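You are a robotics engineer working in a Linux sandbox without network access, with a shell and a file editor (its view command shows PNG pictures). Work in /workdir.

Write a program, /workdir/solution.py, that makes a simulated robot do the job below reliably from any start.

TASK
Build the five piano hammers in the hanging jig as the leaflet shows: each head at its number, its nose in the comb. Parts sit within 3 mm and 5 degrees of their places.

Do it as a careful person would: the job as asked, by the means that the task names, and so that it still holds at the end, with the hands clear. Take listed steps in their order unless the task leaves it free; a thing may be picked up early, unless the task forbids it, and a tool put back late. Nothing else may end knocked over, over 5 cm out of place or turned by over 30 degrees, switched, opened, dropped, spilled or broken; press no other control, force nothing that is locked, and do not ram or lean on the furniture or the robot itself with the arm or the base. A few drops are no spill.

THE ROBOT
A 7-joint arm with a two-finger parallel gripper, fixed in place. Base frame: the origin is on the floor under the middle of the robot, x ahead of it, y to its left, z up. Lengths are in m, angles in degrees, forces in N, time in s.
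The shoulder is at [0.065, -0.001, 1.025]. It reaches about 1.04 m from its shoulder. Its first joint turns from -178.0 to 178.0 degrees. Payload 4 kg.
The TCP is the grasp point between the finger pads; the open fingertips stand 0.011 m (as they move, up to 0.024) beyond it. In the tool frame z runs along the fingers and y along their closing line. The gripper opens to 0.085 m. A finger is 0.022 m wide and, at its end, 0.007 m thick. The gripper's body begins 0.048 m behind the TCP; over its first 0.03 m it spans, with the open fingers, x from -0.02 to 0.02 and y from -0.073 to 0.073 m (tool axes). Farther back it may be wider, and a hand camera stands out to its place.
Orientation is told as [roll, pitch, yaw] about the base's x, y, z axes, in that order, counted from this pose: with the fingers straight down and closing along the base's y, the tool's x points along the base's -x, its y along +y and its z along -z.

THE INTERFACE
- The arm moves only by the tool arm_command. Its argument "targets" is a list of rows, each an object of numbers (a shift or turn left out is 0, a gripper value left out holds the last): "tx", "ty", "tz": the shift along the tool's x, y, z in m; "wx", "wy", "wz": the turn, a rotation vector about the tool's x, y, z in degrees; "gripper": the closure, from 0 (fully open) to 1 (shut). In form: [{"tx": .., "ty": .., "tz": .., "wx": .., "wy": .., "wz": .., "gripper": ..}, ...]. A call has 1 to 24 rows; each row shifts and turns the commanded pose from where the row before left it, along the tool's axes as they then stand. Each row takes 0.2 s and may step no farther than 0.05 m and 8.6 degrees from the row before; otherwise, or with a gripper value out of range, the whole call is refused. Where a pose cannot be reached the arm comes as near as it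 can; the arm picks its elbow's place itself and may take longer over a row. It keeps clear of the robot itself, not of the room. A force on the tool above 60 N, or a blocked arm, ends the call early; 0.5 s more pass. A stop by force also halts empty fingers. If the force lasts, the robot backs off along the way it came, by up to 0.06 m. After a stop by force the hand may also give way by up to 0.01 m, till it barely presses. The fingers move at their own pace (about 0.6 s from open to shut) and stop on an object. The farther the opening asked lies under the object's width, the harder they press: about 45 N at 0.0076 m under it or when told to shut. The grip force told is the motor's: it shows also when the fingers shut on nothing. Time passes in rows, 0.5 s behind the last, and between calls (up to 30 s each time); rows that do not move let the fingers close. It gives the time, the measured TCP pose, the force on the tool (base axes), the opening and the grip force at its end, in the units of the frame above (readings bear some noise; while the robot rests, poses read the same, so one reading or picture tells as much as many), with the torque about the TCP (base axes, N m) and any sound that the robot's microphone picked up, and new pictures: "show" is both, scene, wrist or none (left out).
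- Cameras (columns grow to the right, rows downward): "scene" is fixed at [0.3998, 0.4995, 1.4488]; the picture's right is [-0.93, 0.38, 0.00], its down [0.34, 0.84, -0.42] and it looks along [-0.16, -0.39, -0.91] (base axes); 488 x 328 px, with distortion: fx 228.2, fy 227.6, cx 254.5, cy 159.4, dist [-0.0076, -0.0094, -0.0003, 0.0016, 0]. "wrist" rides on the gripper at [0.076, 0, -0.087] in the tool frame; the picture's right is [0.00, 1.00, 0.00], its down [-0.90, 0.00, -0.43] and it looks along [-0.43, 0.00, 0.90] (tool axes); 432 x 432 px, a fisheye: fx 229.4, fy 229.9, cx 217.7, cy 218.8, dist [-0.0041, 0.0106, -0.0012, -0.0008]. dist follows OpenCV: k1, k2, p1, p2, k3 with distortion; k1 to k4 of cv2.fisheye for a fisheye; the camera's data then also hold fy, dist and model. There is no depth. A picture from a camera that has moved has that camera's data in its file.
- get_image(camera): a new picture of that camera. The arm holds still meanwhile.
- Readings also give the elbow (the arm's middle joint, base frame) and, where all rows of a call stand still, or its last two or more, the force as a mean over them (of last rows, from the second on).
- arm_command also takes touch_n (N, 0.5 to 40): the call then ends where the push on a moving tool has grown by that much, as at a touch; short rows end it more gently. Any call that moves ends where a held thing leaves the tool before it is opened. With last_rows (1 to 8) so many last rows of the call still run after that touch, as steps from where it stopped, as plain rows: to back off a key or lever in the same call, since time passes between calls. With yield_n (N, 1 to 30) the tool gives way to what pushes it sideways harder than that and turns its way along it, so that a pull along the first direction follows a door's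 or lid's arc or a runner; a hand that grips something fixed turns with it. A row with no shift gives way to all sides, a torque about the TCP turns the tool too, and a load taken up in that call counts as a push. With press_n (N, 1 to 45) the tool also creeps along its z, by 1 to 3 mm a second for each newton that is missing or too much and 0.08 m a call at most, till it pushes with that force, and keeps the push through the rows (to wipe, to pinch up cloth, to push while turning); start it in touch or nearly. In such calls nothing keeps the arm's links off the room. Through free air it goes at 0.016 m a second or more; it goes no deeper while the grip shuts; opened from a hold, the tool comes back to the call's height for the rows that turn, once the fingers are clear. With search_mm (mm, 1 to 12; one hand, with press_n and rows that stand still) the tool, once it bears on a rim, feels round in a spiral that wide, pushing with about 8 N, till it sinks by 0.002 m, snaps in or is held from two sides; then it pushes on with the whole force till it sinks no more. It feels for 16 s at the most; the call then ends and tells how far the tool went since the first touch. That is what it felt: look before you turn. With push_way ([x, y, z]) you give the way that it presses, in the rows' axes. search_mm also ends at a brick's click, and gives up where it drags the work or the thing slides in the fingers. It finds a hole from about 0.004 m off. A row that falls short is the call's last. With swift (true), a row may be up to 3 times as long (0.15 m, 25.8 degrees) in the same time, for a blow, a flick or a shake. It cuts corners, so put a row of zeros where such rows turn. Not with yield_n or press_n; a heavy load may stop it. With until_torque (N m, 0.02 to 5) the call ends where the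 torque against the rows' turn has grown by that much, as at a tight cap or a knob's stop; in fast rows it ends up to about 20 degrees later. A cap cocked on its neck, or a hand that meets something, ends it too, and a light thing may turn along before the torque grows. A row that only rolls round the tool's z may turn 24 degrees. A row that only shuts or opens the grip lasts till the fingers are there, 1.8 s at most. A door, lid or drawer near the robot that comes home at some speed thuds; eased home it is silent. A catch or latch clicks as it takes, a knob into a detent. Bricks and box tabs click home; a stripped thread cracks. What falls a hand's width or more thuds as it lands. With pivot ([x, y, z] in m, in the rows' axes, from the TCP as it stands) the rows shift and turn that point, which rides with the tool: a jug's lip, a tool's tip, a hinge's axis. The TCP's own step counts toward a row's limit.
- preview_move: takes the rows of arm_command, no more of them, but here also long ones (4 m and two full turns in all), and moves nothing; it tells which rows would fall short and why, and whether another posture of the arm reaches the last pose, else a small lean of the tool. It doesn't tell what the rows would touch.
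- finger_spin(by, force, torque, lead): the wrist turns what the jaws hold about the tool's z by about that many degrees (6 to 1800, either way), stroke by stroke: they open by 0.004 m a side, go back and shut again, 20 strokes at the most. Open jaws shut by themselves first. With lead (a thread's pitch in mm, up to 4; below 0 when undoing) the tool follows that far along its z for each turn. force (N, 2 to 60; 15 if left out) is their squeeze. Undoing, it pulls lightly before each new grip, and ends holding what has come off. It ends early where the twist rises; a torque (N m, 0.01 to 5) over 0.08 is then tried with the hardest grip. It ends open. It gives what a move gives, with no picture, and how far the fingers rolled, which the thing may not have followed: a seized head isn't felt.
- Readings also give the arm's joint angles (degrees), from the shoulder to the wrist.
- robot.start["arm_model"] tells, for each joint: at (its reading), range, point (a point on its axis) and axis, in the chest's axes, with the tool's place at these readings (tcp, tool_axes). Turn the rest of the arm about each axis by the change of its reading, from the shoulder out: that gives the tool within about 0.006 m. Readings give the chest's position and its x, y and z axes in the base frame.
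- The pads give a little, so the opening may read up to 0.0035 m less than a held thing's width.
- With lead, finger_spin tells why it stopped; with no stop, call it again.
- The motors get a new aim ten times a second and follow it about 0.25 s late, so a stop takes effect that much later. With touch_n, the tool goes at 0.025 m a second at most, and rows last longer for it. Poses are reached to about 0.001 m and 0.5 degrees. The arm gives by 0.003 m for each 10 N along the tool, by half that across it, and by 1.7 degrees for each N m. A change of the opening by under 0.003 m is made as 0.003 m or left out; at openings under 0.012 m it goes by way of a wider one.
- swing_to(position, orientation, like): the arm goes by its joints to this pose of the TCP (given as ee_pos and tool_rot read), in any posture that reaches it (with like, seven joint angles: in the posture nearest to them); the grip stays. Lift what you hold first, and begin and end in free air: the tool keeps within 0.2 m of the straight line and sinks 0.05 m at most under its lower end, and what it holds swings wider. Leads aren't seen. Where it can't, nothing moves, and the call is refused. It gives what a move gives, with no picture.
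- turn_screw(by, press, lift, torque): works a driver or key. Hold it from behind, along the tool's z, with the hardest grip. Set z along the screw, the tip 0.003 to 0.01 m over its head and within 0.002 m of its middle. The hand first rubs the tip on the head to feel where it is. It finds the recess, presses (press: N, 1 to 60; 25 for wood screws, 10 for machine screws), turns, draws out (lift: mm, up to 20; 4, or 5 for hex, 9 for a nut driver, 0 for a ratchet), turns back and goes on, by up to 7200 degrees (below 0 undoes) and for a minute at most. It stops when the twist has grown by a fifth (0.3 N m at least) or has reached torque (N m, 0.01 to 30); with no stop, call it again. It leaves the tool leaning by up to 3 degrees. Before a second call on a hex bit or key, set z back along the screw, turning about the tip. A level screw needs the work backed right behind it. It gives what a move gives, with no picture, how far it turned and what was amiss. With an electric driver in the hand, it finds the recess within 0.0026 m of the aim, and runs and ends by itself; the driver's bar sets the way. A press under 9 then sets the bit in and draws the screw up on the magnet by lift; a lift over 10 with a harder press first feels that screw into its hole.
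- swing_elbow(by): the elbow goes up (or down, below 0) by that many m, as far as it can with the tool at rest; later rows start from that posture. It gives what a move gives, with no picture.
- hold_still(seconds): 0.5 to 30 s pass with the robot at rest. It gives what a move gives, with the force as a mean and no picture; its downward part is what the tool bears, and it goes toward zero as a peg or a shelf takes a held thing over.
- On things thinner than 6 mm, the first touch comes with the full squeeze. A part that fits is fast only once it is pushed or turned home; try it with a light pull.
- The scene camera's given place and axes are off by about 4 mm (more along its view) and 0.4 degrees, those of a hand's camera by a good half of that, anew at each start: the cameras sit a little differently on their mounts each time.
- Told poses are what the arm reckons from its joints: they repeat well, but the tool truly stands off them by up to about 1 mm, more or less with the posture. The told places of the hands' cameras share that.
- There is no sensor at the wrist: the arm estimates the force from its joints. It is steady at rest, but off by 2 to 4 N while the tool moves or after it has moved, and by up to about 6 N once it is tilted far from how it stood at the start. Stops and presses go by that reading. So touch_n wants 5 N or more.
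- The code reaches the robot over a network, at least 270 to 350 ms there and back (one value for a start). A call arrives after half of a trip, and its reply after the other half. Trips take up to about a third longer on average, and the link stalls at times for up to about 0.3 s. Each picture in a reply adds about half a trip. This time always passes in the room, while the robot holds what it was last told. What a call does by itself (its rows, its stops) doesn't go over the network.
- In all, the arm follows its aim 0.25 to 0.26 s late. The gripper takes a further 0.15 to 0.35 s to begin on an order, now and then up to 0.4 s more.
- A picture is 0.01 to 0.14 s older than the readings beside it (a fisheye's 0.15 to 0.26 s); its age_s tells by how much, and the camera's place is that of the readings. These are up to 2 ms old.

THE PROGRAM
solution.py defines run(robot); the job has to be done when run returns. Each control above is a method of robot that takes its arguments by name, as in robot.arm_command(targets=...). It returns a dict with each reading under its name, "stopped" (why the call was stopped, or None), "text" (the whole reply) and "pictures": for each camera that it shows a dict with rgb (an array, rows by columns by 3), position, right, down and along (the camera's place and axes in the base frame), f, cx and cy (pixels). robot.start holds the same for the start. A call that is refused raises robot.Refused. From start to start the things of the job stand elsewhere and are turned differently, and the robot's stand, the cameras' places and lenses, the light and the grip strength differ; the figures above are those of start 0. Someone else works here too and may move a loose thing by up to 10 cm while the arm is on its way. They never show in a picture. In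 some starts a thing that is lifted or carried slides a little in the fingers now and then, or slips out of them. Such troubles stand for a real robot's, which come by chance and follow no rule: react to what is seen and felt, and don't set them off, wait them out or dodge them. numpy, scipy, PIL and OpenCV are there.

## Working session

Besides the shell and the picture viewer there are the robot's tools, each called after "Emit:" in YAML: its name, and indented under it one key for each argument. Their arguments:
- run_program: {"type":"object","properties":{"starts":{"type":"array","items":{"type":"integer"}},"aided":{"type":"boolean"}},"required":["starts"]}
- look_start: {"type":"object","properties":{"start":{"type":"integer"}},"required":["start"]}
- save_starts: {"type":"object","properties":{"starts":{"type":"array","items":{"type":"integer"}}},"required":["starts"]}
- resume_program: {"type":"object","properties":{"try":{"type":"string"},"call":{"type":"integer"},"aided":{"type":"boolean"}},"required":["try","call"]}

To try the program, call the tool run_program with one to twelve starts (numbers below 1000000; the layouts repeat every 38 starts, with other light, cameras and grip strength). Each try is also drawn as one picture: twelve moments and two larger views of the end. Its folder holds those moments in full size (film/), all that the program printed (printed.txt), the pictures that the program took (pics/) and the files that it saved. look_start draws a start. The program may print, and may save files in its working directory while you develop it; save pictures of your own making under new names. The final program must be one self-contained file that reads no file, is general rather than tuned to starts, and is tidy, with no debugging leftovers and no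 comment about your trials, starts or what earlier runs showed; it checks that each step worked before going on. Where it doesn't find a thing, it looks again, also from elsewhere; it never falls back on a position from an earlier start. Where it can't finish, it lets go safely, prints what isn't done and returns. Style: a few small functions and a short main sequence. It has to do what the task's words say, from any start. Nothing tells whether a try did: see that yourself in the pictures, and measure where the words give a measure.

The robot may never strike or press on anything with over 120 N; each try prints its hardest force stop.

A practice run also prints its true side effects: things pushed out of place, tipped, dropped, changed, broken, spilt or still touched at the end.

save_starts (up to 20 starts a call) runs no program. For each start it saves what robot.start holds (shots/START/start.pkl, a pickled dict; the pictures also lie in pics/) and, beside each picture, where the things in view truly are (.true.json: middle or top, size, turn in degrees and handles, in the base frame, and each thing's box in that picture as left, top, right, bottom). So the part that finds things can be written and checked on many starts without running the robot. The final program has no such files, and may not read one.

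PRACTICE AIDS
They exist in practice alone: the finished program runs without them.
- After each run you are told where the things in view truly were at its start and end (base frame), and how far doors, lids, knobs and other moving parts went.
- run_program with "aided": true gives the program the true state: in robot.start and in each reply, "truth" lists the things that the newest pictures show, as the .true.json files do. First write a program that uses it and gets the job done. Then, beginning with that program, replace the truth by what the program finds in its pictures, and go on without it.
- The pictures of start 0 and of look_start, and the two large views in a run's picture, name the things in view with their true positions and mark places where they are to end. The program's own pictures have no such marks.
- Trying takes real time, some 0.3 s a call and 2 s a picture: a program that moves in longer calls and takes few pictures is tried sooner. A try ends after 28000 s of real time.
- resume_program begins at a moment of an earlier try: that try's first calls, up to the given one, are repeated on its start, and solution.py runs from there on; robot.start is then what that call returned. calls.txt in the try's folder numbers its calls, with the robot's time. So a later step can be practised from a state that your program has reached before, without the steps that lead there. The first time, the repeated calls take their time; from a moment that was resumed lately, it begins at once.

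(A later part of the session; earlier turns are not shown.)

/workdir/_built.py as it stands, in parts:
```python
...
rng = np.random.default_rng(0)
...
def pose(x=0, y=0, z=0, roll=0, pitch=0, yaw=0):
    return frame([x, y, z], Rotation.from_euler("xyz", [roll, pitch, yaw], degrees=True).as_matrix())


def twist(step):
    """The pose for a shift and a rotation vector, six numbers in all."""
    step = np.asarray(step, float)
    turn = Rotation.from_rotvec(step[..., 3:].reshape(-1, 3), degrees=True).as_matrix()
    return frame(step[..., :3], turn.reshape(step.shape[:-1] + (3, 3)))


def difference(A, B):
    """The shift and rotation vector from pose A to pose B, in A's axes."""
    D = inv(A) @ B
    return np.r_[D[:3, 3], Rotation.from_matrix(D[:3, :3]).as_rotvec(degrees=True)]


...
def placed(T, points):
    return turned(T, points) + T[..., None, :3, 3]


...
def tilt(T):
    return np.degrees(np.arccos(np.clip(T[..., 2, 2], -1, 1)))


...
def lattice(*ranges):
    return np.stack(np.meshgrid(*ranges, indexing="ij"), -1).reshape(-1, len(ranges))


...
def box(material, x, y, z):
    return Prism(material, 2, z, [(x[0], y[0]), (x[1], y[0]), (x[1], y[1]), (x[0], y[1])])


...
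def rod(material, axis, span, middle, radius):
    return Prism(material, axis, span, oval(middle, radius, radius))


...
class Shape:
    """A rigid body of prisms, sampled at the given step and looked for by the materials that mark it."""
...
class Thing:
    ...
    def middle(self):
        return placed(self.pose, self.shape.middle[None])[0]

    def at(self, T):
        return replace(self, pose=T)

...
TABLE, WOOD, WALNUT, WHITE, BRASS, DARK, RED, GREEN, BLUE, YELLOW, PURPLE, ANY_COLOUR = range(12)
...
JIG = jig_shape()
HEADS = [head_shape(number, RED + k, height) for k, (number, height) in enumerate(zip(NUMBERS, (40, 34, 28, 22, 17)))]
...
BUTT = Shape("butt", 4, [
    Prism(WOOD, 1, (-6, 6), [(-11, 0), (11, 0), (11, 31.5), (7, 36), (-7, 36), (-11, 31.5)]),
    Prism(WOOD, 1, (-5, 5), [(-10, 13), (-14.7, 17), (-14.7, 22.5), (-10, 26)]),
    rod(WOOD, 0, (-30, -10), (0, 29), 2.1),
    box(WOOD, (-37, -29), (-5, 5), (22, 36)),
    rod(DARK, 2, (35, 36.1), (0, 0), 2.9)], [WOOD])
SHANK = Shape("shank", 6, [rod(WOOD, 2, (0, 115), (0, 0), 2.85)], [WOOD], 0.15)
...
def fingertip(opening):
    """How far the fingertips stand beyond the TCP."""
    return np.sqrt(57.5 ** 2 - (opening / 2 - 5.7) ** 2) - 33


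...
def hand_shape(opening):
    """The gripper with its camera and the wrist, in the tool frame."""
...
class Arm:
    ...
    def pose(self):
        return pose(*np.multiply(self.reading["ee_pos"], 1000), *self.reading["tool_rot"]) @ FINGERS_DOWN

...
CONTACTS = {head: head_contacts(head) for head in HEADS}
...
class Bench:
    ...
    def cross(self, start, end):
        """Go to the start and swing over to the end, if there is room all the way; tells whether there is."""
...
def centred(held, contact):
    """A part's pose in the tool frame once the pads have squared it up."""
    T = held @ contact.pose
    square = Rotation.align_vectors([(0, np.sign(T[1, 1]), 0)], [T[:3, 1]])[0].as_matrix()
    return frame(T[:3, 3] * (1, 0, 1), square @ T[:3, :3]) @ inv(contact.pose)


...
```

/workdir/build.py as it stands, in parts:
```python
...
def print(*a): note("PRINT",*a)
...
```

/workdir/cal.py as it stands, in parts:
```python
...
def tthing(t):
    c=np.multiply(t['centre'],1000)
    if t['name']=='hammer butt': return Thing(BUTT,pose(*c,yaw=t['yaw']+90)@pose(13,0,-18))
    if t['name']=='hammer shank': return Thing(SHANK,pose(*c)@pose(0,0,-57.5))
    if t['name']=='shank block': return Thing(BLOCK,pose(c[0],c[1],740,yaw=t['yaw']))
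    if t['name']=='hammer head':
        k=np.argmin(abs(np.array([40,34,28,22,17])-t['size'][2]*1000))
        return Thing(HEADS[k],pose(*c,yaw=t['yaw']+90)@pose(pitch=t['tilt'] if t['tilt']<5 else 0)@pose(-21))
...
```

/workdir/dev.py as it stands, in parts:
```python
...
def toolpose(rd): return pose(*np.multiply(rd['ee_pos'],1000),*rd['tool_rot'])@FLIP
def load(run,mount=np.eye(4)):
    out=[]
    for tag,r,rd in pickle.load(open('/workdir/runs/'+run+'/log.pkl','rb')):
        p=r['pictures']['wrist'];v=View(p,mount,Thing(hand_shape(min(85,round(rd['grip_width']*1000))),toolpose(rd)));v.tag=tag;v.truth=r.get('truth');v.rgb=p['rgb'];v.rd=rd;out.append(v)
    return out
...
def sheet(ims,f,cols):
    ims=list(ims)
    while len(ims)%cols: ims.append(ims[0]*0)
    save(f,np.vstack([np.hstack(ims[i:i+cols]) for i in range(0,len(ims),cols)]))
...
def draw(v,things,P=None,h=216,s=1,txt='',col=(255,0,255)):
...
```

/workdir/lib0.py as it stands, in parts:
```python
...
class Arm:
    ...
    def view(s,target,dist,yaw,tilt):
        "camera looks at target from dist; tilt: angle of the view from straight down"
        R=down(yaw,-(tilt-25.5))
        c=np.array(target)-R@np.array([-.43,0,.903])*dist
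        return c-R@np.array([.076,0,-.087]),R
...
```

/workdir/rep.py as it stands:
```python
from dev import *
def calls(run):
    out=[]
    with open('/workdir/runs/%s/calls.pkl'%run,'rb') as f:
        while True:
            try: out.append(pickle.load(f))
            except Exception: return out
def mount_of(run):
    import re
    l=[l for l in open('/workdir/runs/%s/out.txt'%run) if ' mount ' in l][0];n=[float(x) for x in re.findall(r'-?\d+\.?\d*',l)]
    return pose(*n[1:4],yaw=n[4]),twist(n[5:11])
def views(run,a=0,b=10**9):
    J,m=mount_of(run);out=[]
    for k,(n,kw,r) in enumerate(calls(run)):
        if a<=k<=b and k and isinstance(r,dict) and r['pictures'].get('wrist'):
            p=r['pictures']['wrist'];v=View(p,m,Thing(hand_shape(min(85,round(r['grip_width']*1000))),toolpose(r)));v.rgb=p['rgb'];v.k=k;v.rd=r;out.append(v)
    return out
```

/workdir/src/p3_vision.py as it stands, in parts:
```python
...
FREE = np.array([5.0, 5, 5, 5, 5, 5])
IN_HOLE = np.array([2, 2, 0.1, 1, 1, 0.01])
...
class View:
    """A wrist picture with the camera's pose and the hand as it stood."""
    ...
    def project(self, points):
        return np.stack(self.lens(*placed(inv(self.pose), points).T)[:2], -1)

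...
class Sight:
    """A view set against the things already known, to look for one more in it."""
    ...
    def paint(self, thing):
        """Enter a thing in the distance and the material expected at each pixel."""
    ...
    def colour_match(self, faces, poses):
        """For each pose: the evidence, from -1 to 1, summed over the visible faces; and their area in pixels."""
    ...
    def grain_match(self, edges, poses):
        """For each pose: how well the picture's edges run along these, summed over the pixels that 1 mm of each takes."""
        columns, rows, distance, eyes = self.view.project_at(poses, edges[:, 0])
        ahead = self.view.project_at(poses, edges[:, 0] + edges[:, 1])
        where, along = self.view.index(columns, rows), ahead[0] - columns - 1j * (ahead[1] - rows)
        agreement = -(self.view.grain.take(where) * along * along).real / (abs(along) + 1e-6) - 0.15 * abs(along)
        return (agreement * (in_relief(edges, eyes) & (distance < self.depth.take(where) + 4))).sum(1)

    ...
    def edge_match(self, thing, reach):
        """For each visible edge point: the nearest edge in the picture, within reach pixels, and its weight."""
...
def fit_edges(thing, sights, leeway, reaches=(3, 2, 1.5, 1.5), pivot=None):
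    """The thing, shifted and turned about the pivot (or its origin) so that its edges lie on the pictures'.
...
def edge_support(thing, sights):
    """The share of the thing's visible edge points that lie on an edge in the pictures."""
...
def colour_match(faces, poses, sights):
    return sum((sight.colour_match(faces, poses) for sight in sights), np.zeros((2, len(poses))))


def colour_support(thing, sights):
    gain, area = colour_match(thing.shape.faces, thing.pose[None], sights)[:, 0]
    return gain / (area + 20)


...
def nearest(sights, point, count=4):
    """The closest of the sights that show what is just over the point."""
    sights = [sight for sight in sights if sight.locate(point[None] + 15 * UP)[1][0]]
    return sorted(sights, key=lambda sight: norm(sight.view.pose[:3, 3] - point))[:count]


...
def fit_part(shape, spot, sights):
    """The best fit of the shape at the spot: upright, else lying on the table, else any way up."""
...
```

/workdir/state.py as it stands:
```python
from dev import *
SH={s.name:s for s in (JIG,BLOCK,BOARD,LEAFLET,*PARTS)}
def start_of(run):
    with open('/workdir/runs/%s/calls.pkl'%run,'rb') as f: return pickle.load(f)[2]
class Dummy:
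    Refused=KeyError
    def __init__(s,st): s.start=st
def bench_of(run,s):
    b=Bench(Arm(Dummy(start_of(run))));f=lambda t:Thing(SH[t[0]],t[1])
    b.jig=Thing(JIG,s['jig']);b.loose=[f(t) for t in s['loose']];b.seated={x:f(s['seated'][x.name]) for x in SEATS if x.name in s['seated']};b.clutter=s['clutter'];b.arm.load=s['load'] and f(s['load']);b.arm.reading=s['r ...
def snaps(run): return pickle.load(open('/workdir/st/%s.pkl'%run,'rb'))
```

```bash
cd /workdir; export OMP_NUM_THREADS=1 OPENBLAS_NUM_THREADS=1
cat > t5.py <<'E'
from rep import *
run='018_start123';C=calls(run);J,m=mount_of(run)
last=None
for v in views(run,494,660):
    s=sorted((t['name'][7:],t['centre'],t['tilt']) for t in v.rd['truth'] if t['name'].startswith('hammer') and norm(np.multiply(t['centre'],1000)-(390,345,800))<60)
    if s!=last and len(s)>2: print(v.k,s);last=s
V=views(run,536,541);S=[Sight(v,[]) for v in V]
p=fit_part(SHANK,np.array([383,165,743.]),S);print(p.middle,tilt(p.pose),edge_support(p,S))
for s in S:
    pts,pix,ac,w=s.edge_match(p,2);d=((s.view.project(placed(p.pose,pts))-pix)*ac).sum(1)
    print(d.round(1),w.round(1))
sheet([draw(v,[p],p.middle,110,2,str(v.k)) for v in V],'a.png',3)
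E
python t5.py
```

```text
497 [('butt', [0.398, 0.332, 0.775], 6), ('shank', [0.368, 0.347, 0.771], 60), ('shank', [0.406, 0.333, 0.837], 8)]
511 [('butt', [0.398, 0.333, 0.774], 3), ('shank', [0.366, 0.35, 0.77], 61), ('shank', [0.405, 0.338, 0.836], 4)]
512 [('butt', [0.398, 0.333, 0.774], 0), ('shank', [0.367, 0.351, 0.77], 61), ('shank', [0.408, 0.342, 0.836], 0)]
513 [('butt', [0.396, 0.333, 0.775], 11), ('shank', [0.361, 0.354, 0.769], 63), ('shank', [0.392, 0.343, 0.837], 13)]
519 [('butt', [0.396, 0.333, 0.775], 8), ('shank', [0.361, 0.355, 0.769], 62), ('shank', [0.396, 0.342, 0.837], 9)]
[383.15 165.19 742.85] 89.99961734935786 0.4860335195530726
[ 0.6  0.1  1.4 -0.3  0.6  0.5  0.3  0.4  0.3  0.2  0.5  0.7  0.7  1.   0.9  1.   0.9  0.6  0.5  0.4  0.4  0.7  0.6  0.6  0.7  1.6  0.7  1.6  0.3  1.5  0.3  1.3  0.3
 -1.9  0.7 -1.3 -1.2 -1.  -0.7 -0.9 -1.  -1.  -1.2 -1.4 -1.2 -1.3 -1.4 -1.2 -1.2 -1.1 -1.  -0.9 -0.7 -0.9 -0.8 -0.8 -0.3  0.8] [0.3 0.3 0.3 0.3 1.  0.9 1.  1.  1.  1.  1.  1.  1.  1.  1.  1.  1.  1.  1.  1.  1.  1.  1.  1.  1.  0.9 1.  1.  1.  1.  1.  0.6 1.  0.3 1.  0.4 0.7 1.  1.  1.  0.9 1.
 1.  1.  1.  1.  1.  1.  1.  1.  1.  1.  1.  1.  1.  1.  0.3 0.3]
[-1.5  0.   2.1  1.2  0.3 -0.2 -0.6 -0.3 -0.3 -0.3 -0.2 -0.2  0.1 -0.1 -0.1 -0.2 -0.1 -0.2 -0.1 -0.1 -0.2 -0.1 -0.2 -0.3 -0.2 -0.2  0.  -0.7 -0.2 -0.7 -0.1 -0.2 -1.
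  0.8  0.3  1.3 -1.6 -0.   0.7  1.  -1.8 -1.8 -1.9 -1.6 -2.1 -2.1 -1.6 -1.5 -1.7 -2.  -1.9 -1.6 -1.8 -1.5 -1.5 -1.5 -1.5 -1.6] [0.3 0.  0.6 0.5 0.8 1.  0.7 1.  1.  1.  1.  1.  1.  1.  1.  1.  1.  1.  1.  1.  1.  1.  1.  1.  1.  1.  1.  1.  1.  1.  0.7 0.8 0.3 0.9 0.4 1.  0.4 0.5 0.3 0.3 1.  1.
 1.  1.  1.  1.  1.  1.  1.  1.  1.  1.  1.  1.  1.  1.  1.  0.3]
[-1.3 -1.2 -1.3  1.3  0.8  1.   1.6  0.8  1.   1.4  1.   1.3  1.3  1.3  1.   1.1  1.4  1.   1.1  1.3  1.2  1.5  1.4  1.4 -0.4  1.1 -0.  -0.1 -0.2 -0.4 -0.1 -0.3  0.1
 -0.2  0.6  0.2 -0.1  0.1 -0.2 -0.2  0.2 -0.1 -0.2  0.1 -0.1 -0.2 -0.1 -0.  -0.1 -0.  -0.1  0.   0.1  0.   0.1  1.4  2.  -0.4] [0.4 0.4 0.3 1.  0.3 1.  1.  1.  1.  1.  1.  1.  1.  1.  1.  1.  1.  1.  1.  1.  1.  1.  1.  1.  0.3 1.  1.  0.9 1.  1.  1.  1.  0.6 1.  0.5 0.7 1.  1.  1.  1.  1.  1.
 1.  1.  1.  1.  1.  1.  1.  1.  1.  1.  1.  1.  1.  0.5 0.5 0.3]
```

View /workdir/v/a.png

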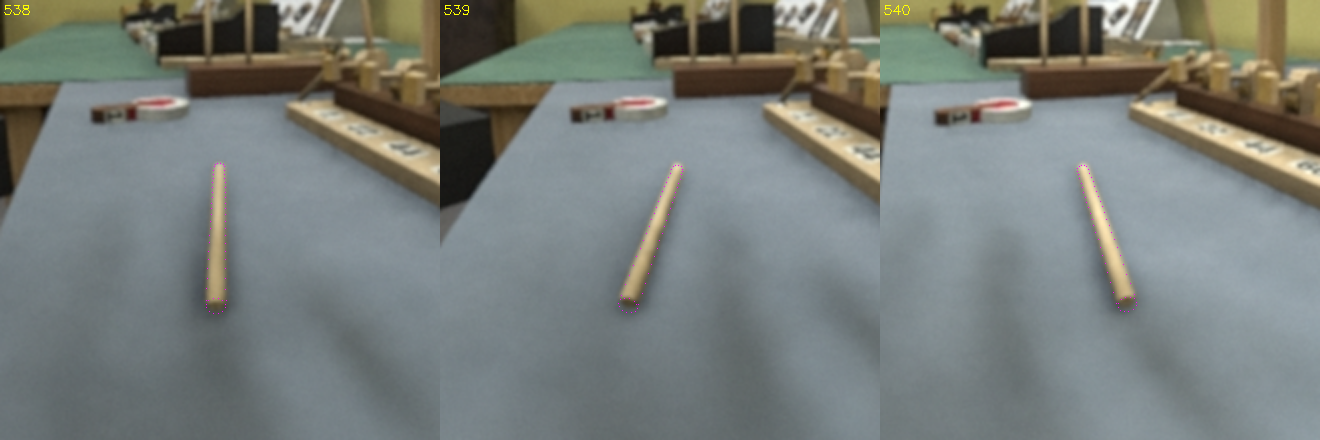

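```bash
cd /workdir; export OMP_NUM_THREADS=1 OPENBLAS_NUM_THREADS=1
cat > mkload.py <<'E'
"""collects held-part cases from aided runs: ld/N.pkl"""
from rep import *
os.makedirs('ld',exist_ok=True)
def thing_of(t):
    kind=t['name'][7:];c=np.multiply(t['centre'],1000)
    if kind=='butt': sh,p=BUTT,0
    elif kind=='shank': sh,p=SHANK,0
    else:
        sh=min(HEADS,key=lambda h:abs(np.ptp(h.corners[:,2])-t['size'][2]*1000));p=t['tilt']*(1 if c[2]>770 else -1)
    if t['tilt']>(16 if kind=='head' else 3): return None
    T=pose(*c,pitch=p,yaw=t['yaw']+90)@pose(*-sh.middle)
    return Thing(sh,T)
def mkview(r,m): 
    return (r['pictures']['wrist'],m,min(85,round(r['grip_width']*1000)),toolpose(r))
if __name__=='__main__':
  n=0
  for run in sorted(os.listdir('runs')):
    if run[:3] not in('013','016','017','018'): continue
    try: J,m=mount_of(run)
    except Exception: continue
    C=calls(run);V=views(run);byk={v.k:v for v in V}
    grips=[k for k,(nm,kw,r) in enumerate(C) if k and isinstance(r,dict) and any('gripper' in row for row in kw.get('targets',[]))]
    for a,b in zip(grips,grips[1:]+[len(C)]):
        r=C[a][2]
        if C[a][1]['targets'][0].get('gripper')!=1 or r['grip_width']<.002: continue
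        before=[v for v in V if v.k<a][-3:];after=[v for v in V if a<v.k<b and v.rd['grip_width']>.002][:3]
        if len(after)<3 or after[2].k-after[0].k>3: continue
        T=toolpose(r);loc=lambda t,T:placed(inv(T),np.array([t['centre']])*1000)[0]
        t=min((t for v in before for t in v.rd['truth'] if t['name'].startswith('hammer')),key=lambda t:norm(loc(t,T)-(0,0,30)))
        part=thing_of(t)
        if not part: continue
        now=[u for u in after[0].rd['truth'] if u['name']==t['name'] and u['size']==t['size']]
        if not now: continue
        u=min(now,key=lambda u:norm(loc(u,after[0].hand.pose)-loc(t,T)));moved=loc(u,after[0].hand.pose)-loc(t,T)
        p2=fit_edges(part,[Sight(v,[]) for v in before],FREE/5)
        if norm(difference(part.pose,p2.pose))<4: part=p2
        held=inv(T)@part.pose;w=r['grip_width']*1000
        con=min(CONTACTS[part.shape],key=lambda c:abs(c.width-w)+3*c.cost*(abs(c.width-w)<2))
        if part.shape is SHANK: held=held@pose(yaw=-np.degrees(np.arctan2(held[1,0],held[1,1])))
        held=centred(held,con)
        others=[thing_of(o) for o in after[0].rd['truth'] if o['name'].startswith('hammer') and o is not u]
        pickle.dump(dict(run=run,k=after[0].k,shape=part.shape.name,held=held,moved=moved,J=J,others=[(o.shape.name,o.pose) for o in others if o],views=[mkview(v.rd,m) for v in after]),open('ld/%03d.pkl'%n,'wb'));n+=1
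        if norm(moved)>2.2: print(n-1,run,a,part.shape.name,moved.round(1))
  print(n)
E
time python mkload.py
```

```text
50 013_start37 145 butt [ 0.2 -2.4 -0.2]
77 013_start6 110 butt [ 0.9  2.  -0. ]
79 013_start6 176 butt [ 1.8 -1.7 -0.4]
81 013_start6 307 butt [ 1.2  2.4 -0.9]
84 013_start6 404 shank [-1.2  3.4 -0.8]
156
real	0m53.635s
user	0m43.233s
sys	0m9.617s
```

```bash
cd /workdir; export OMP_NUM_THREADS=1 OPENBLAS_NUM_THREADS=1
cat > tl.py <<'E'
from rep import *
from state import SH
def case(n):
    d=pickle.load(open('ld/%03d.pkl'%n,'rb'))
    V=[View(p,m,Thing(hand_shape(w),T)) for p,m,w,T in d['views']]
    known=[Thing(JIG,d['J'])]+[Thing(SH[s],T) for s,T in d['others']]
    S=[Sight(v,known) for v in V]
    for s in S: s.view.colours;s.view.grain;s.view=copy(s.view);s.view.pose=V[0].pose
    tool=V[0].hand.pose
    return d,S,Thing(SH[d['shape']],tool@d['held']),tool@pose(z=fingertip(d['views'][0][2])-8)
def slide_steps(load,pads,grid):
    down,lever=-pads[2,:3]*(1,0,1),placed(inv(pads),load.middle[None])[0]
    swing=np.clip(np.degrees(np.arctan2(np.cross(lever,down)[1],lever@down)),-30,30)
    return pads@twist([[*drop*down,0,share*swing,0] for drop,share in grid])@inv(pads)
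def parts(shape,poses,S):
    g,a=colour_match(shape.faces,poses,S);gr=sum(s.grain_match(shape.edges,poses) for s in S)
    return np.array([g,a,gr*shape.step])
if __name__=='__main__':
  out=[]
  for n in range(156):
    d,S,true,pads=case(n)
    L=(0.7,0.3,0.7,0.3,1,0.3)
    t2=fit_edges(true,S,L,pivot=pads)
    for trial in range(3):
        if trial==0: guess=true;real=(0,0)
        else: real=(rng.uniform(2,9),rng.uniform(0.1,.7));guess=t2.at(inv(slide_steps(t2,pads,[real])[0])@t2.pose)
        kept=fit_edges(guess,S,L,pivot=pads)
        grid=lattice(np.arange(0,13.),np.linspace(0,1,16));P=slide_steps(guess,pads,grid)@guess.pose
        g,a,gr=parts(guess.shape,P,S);k=(g+5*gr).argmax()
        slid=fit_edges(guess.at(P[k]),S,L,pivot=pads)
        F=parts(guess.shape,np.array([kept.pose,slid.pose]),S)
        e=lambda t:difference(inv(t2.pose)@pads,inv(t.pose)@pads)[[0,2,4]]
        out.append(dict(n=n,shape=d['shape'][:4],trial=trial,real=real,pick=grid[k],F=F,es=(edge_support(kept,S),edge_support(slid,S)),ek=e(kept),esl=e(slid)))
  pickle.dump(out,open('tl.pkl','wb'))
E
time python tl.py
cat > tl2.py <<'E'
import pickle,numpy as np
np.set_printoptions(precision=2,suppress=True,linewidth=170)
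O=pickle.load(open('tl.pkl','rb'))
for sh in('butt','shan','head'):
    for tr in (0,1):
        o=[x for x in O if x['shape']==sh and (x['trial']>0)==tr]
        mag=lambda e:np.linalg.norm(e/(1,1,2))
        dm=np.array([((x['F'][0]+5*x['F'][2])@(-1,1))/x['F'][1,0] for x in o]);de=np.array([x['es'][1]-x['es'][0] for x in o])
        ek=np.array([mag(x['ek']) for x in o]);es=np.array([mag(x['esl']) for x in o]);q=[0,10,50,90,100]
        print(sh,'slid' if tr else 'still',len(o),'dmerit',np.percentile(dm,q),'dedge',np.percentile(de,q),'err kept',np.percentile(ek,q),'err slid',np.percentile(es,q))
        if not tr:
            for x,a,b in zip(o,dm,de):
                if mag(x['esl'])>2.5 and a>0.0: print('    ',x['n'],x['pick'],x['esl'],'%.2f %.2f'%(a,b),x['es'][0].round(2) if hasattr(x['es'][0],'round') else x['es'][0])
E
python tl2.py
```

```text
butt still 90 dmerit [-0.04 -0.01  0.    0.    0.15] dedge [-0.04 -0.01  0.    0.    0.07] err kept [0. 0. 0. 0. 0.] err slid [0.   0.   0.   0.57 1.57]
butt slid 180 dmerit [0.   0.12 0.21 0.31 0.75] dedge [-0.03  0.12  0.23  0.32  0.41] err kept [ 2.12  5.14  8.89 11.37 14.49] err slid [0.06 0.14 0.41 1.24 9.86]
shan still 49 dmerit [-0.08 -0.01  0.    0.03  0.22] dedge [-0.04 -0.02  0.    0.01  0.06] err kept [0. 0. 0. 0. 0.] err slid [0.   0.   0.03 0.91 4.7 ]
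     31 [4.   0.27] [-0.29 -4.36  0.9 ] 0.06 -0.03 0.82
     32 [4.   0.07] [-0.64 -4.62  1.11] 0.16 0.01 0.69
shan slid 98 dmerit [-0.07  0.02  0.14  0.31  0.43] dedge [-0.1  -0.04  0.01  0.07  0.12] err kept [1.53 2.75 6.   8.4  9.03] err slid [0.02 0.09 0.36 5.34 6.47]
head still 17 dmerit [-0.05 -0.    0.    0.    0.  ] dedge [-0.07 -0.01  0.    0.    0.01] err kept [0. 0. 0. 0. 0.] err slid [0.   0.   0.   0.54 1.14]
head slid 34 dmerit [-0.05  0.01  0.17  0.41  1.09] dedge [-0.04  0.    0.23  0.39  0.62] err kept [ 1.27  4.55  8.49 10.55 11.98] err slid [0.03 0.08 0.47 7.42 8.42]
real	3m13.525s
user	3m8.551s
sys	0m0.943s
```

```bash
cd /workdir; export OMP_NUM_THREADS=1 OPENBLAS_NUM_THREADS=1
grep -h "short" runs/01[3-8]*/out.txt | awk '{print $NF}' | sort -n | awk '{a[int($1+100.5)-100]++} END{for(k in a) print k":"a[k]}' | sort -n | tr '\n' ' '; echo
awk -F'[][]' '$2>=562 && $2<=660' runs/018_start144/out.txt | grep -v "still?\|press" | cut -c1-170
cat > t5.py <<'E'
from rep import *
run='018_start144';P=np.array([404,144,750.])
sheet([draw(v,[],P,130,1.5,str(v.k)) for v in views(run,563,607) if norm(v.pose[:3,3]-P)<300][:6],'a.png',3)
E
python t5.py
```

```text
-9:2 -8:1 -3:1 -2:2 -1:19 0:56 1:52 2:8 6:2 10:5 11:4 12:5 13:2 14:2 15:3 16:3 
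[562]   seated [-0.1 -0.8  0.4 -1.2 -0.2 -0. ] 0.73
[562] PRINT Looking again, because no part for shank 88 is within reach.
[607]    fit shank [403. 145. 751.] tilt 82 colour 0.86 edges 0.70 views 5
[607]   found shank [-76. -76.  11.] tilt 82
[607] PRINT Looking again, because no part for shank 88 is within reach.
[651]    fit shank [403. 145. 751.] tilt 98 colour 0.86 edges 0.79 views 5
[651]   found shank [-76. -76.  11.] tilt 98
[651] PRINT Looking again, because no part for shank 88 is within reach.
```

View /workdir/v/a.png

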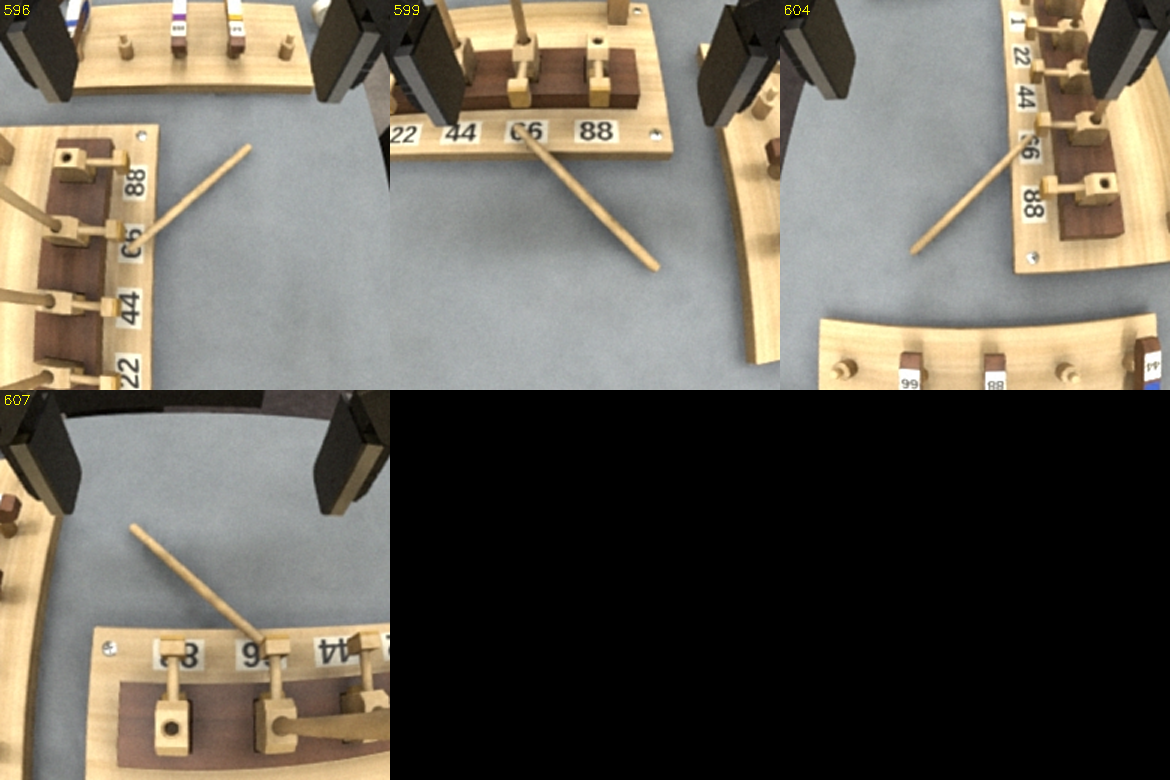

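```bash
cd /workdir; export OMP_NUM_THREADS=1 OPENBLAS_NUM_THREADS=1
cat > t5.py <<'E'
from rep import *
for run,a,b,P in (('018_start123',536,541,(383,165,743)),('018_start123',455,459,(370,349,771)),('018_start123',360,366,(300,445,803)),('018_start123',430,452,(300,445,803)),('018_start144',595,607,(404,144,750)),('018_start144',563,590,(404,144,750)),('018_start144',436,444,(345,394,803)),('016_start76',0,33,None)):
    J,m=mount_of(run);V=views(run,a,b)
    if P is None: P=[np.multiply(t['centre'],1000) for t in V[-1].rd['truth'] if t['name']=='hammer shank'][0]
    P=np.array(P,float);S=nearest([Sight(v,[Thing(JIG,J)]) for v in V],P,5)
    p=fit_edges(Thing(SHANK,pose(*P)@pose(z=-57.5)),S,IN_HOLE) if P[2]>800 else fit_part(SHANK,P,S);o=[]
    if P[2]>800: 
        for s in S: s.paint(Thing(Shape('b',8,[box(WALNUT,(-20,20),(-20,20),(0,28))]),pose(P[0],P[1],740)))
    for r in (2.85,2.7,2.55,2.4,2.25):
        sh=Shape('s',6,[rod(WOOD,2,(0,115),(0,0),r)],[WOOD]);q=fit_edges(Thing(sh,p.pose),S,FREE/3);o.append('%.2f/%.2f %s'%(edge_support(q,S),colour_support(q,S),(q.middle-P).round(1)))
    print(run,a,*o,sep=' | ')
E
python t5.py
```

```text
018_start123 | 536 | 0.47/0.95 [0.2 0.1 0. ] | 0.58/0.96 [ 0.4 -0.2  0.5] | 0.70/0.96 [ 0.5 -0.6  0.9] | 0.83/0.97 [ 0.6 -0.7  1.3] | 0.84/0.96 [ 0.6 -0.9  1.5]
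018_start123 | 455 | 0.50/-0.00 [ 10.1  32.6 -23.1] | 0.48/-0.00 [ 10.   32.8 -22.9] | 0.47/-0.00 [  9.9  32.9 -23.2] | 0.46/-0.00 [ 11.3  31.  -28. ] | 0.45/-0.00 [ 11.2  31.1 -28.1]
018_start123 | 360 | 0.62/0.46 [ 0.4 -0.6 -0.5] | 0.65/0.47 [ 0.3 -0.6 -0.1] | 0.66/0.47 [ 0.1 -0.6  0.5] | 0.62/0.47 [-0.2 -0.7  1.1] | 0.59/0.47 [-0.3 -0.8  1.5]
018_start123 | 430 | 0.16/-0.33 [ 0.1 -0.3  0.1] | 0.16/-0.34 [-0.  -0.3  0.1] | 0.16/-0.34 [-0.1 -0.3  0.1] | 0.17/-0.33 [-0.2 -0.3  0.1] | 0.17/-0.33 [-0.1 -0.1  0.2]
018_start144 | 595 | 0.60/0.63 [ 0.9 -0.7 -6.4] | 0.64/0.64 [ 0.8 -0.6 -6.1] | 0.62/0.69 [ 0.6 -0.6 -5.7] | 0.61/0.71 [ 0.6 -0.5 -5.5] | 0.61/0.73 [ 0.5 -0.4 -5.2]
018_start144 | 563 | 0.85/0.80 [-0.3  1.1  1.9] | 0.86/0.81 [-0.3  1.   1.9] | 0.86/0.82 [-0.3  1.   2. ] | 0.87/0.82 [-0.3  1.   2. ] | 0.89/0.83 [-0.4  0.9  2. ]
018_start144 | 436 | 0.72/0.47 [-0.8  0.   0.1] | 0.76/0.48 [-0.9  0.2  0.6] | 0.79/0.48 [-1.   0.4  1.1] | 0.75/0.49 [-0.9  0.5  1.6] | 0.78/0.49 [-1.   0.7  2. ]
016_start76 | 0 | 0.79/0.48 [0.3 0.2 0.3] | 0.86/0.49 [0.3 0.2 0.4] | 0.88/0.49 [0.3 0.3 0.6] | 0.85/0.49 [0.4 0.3 0.7] | 0.83/0.50 [0.6 0.5 0.8]
```

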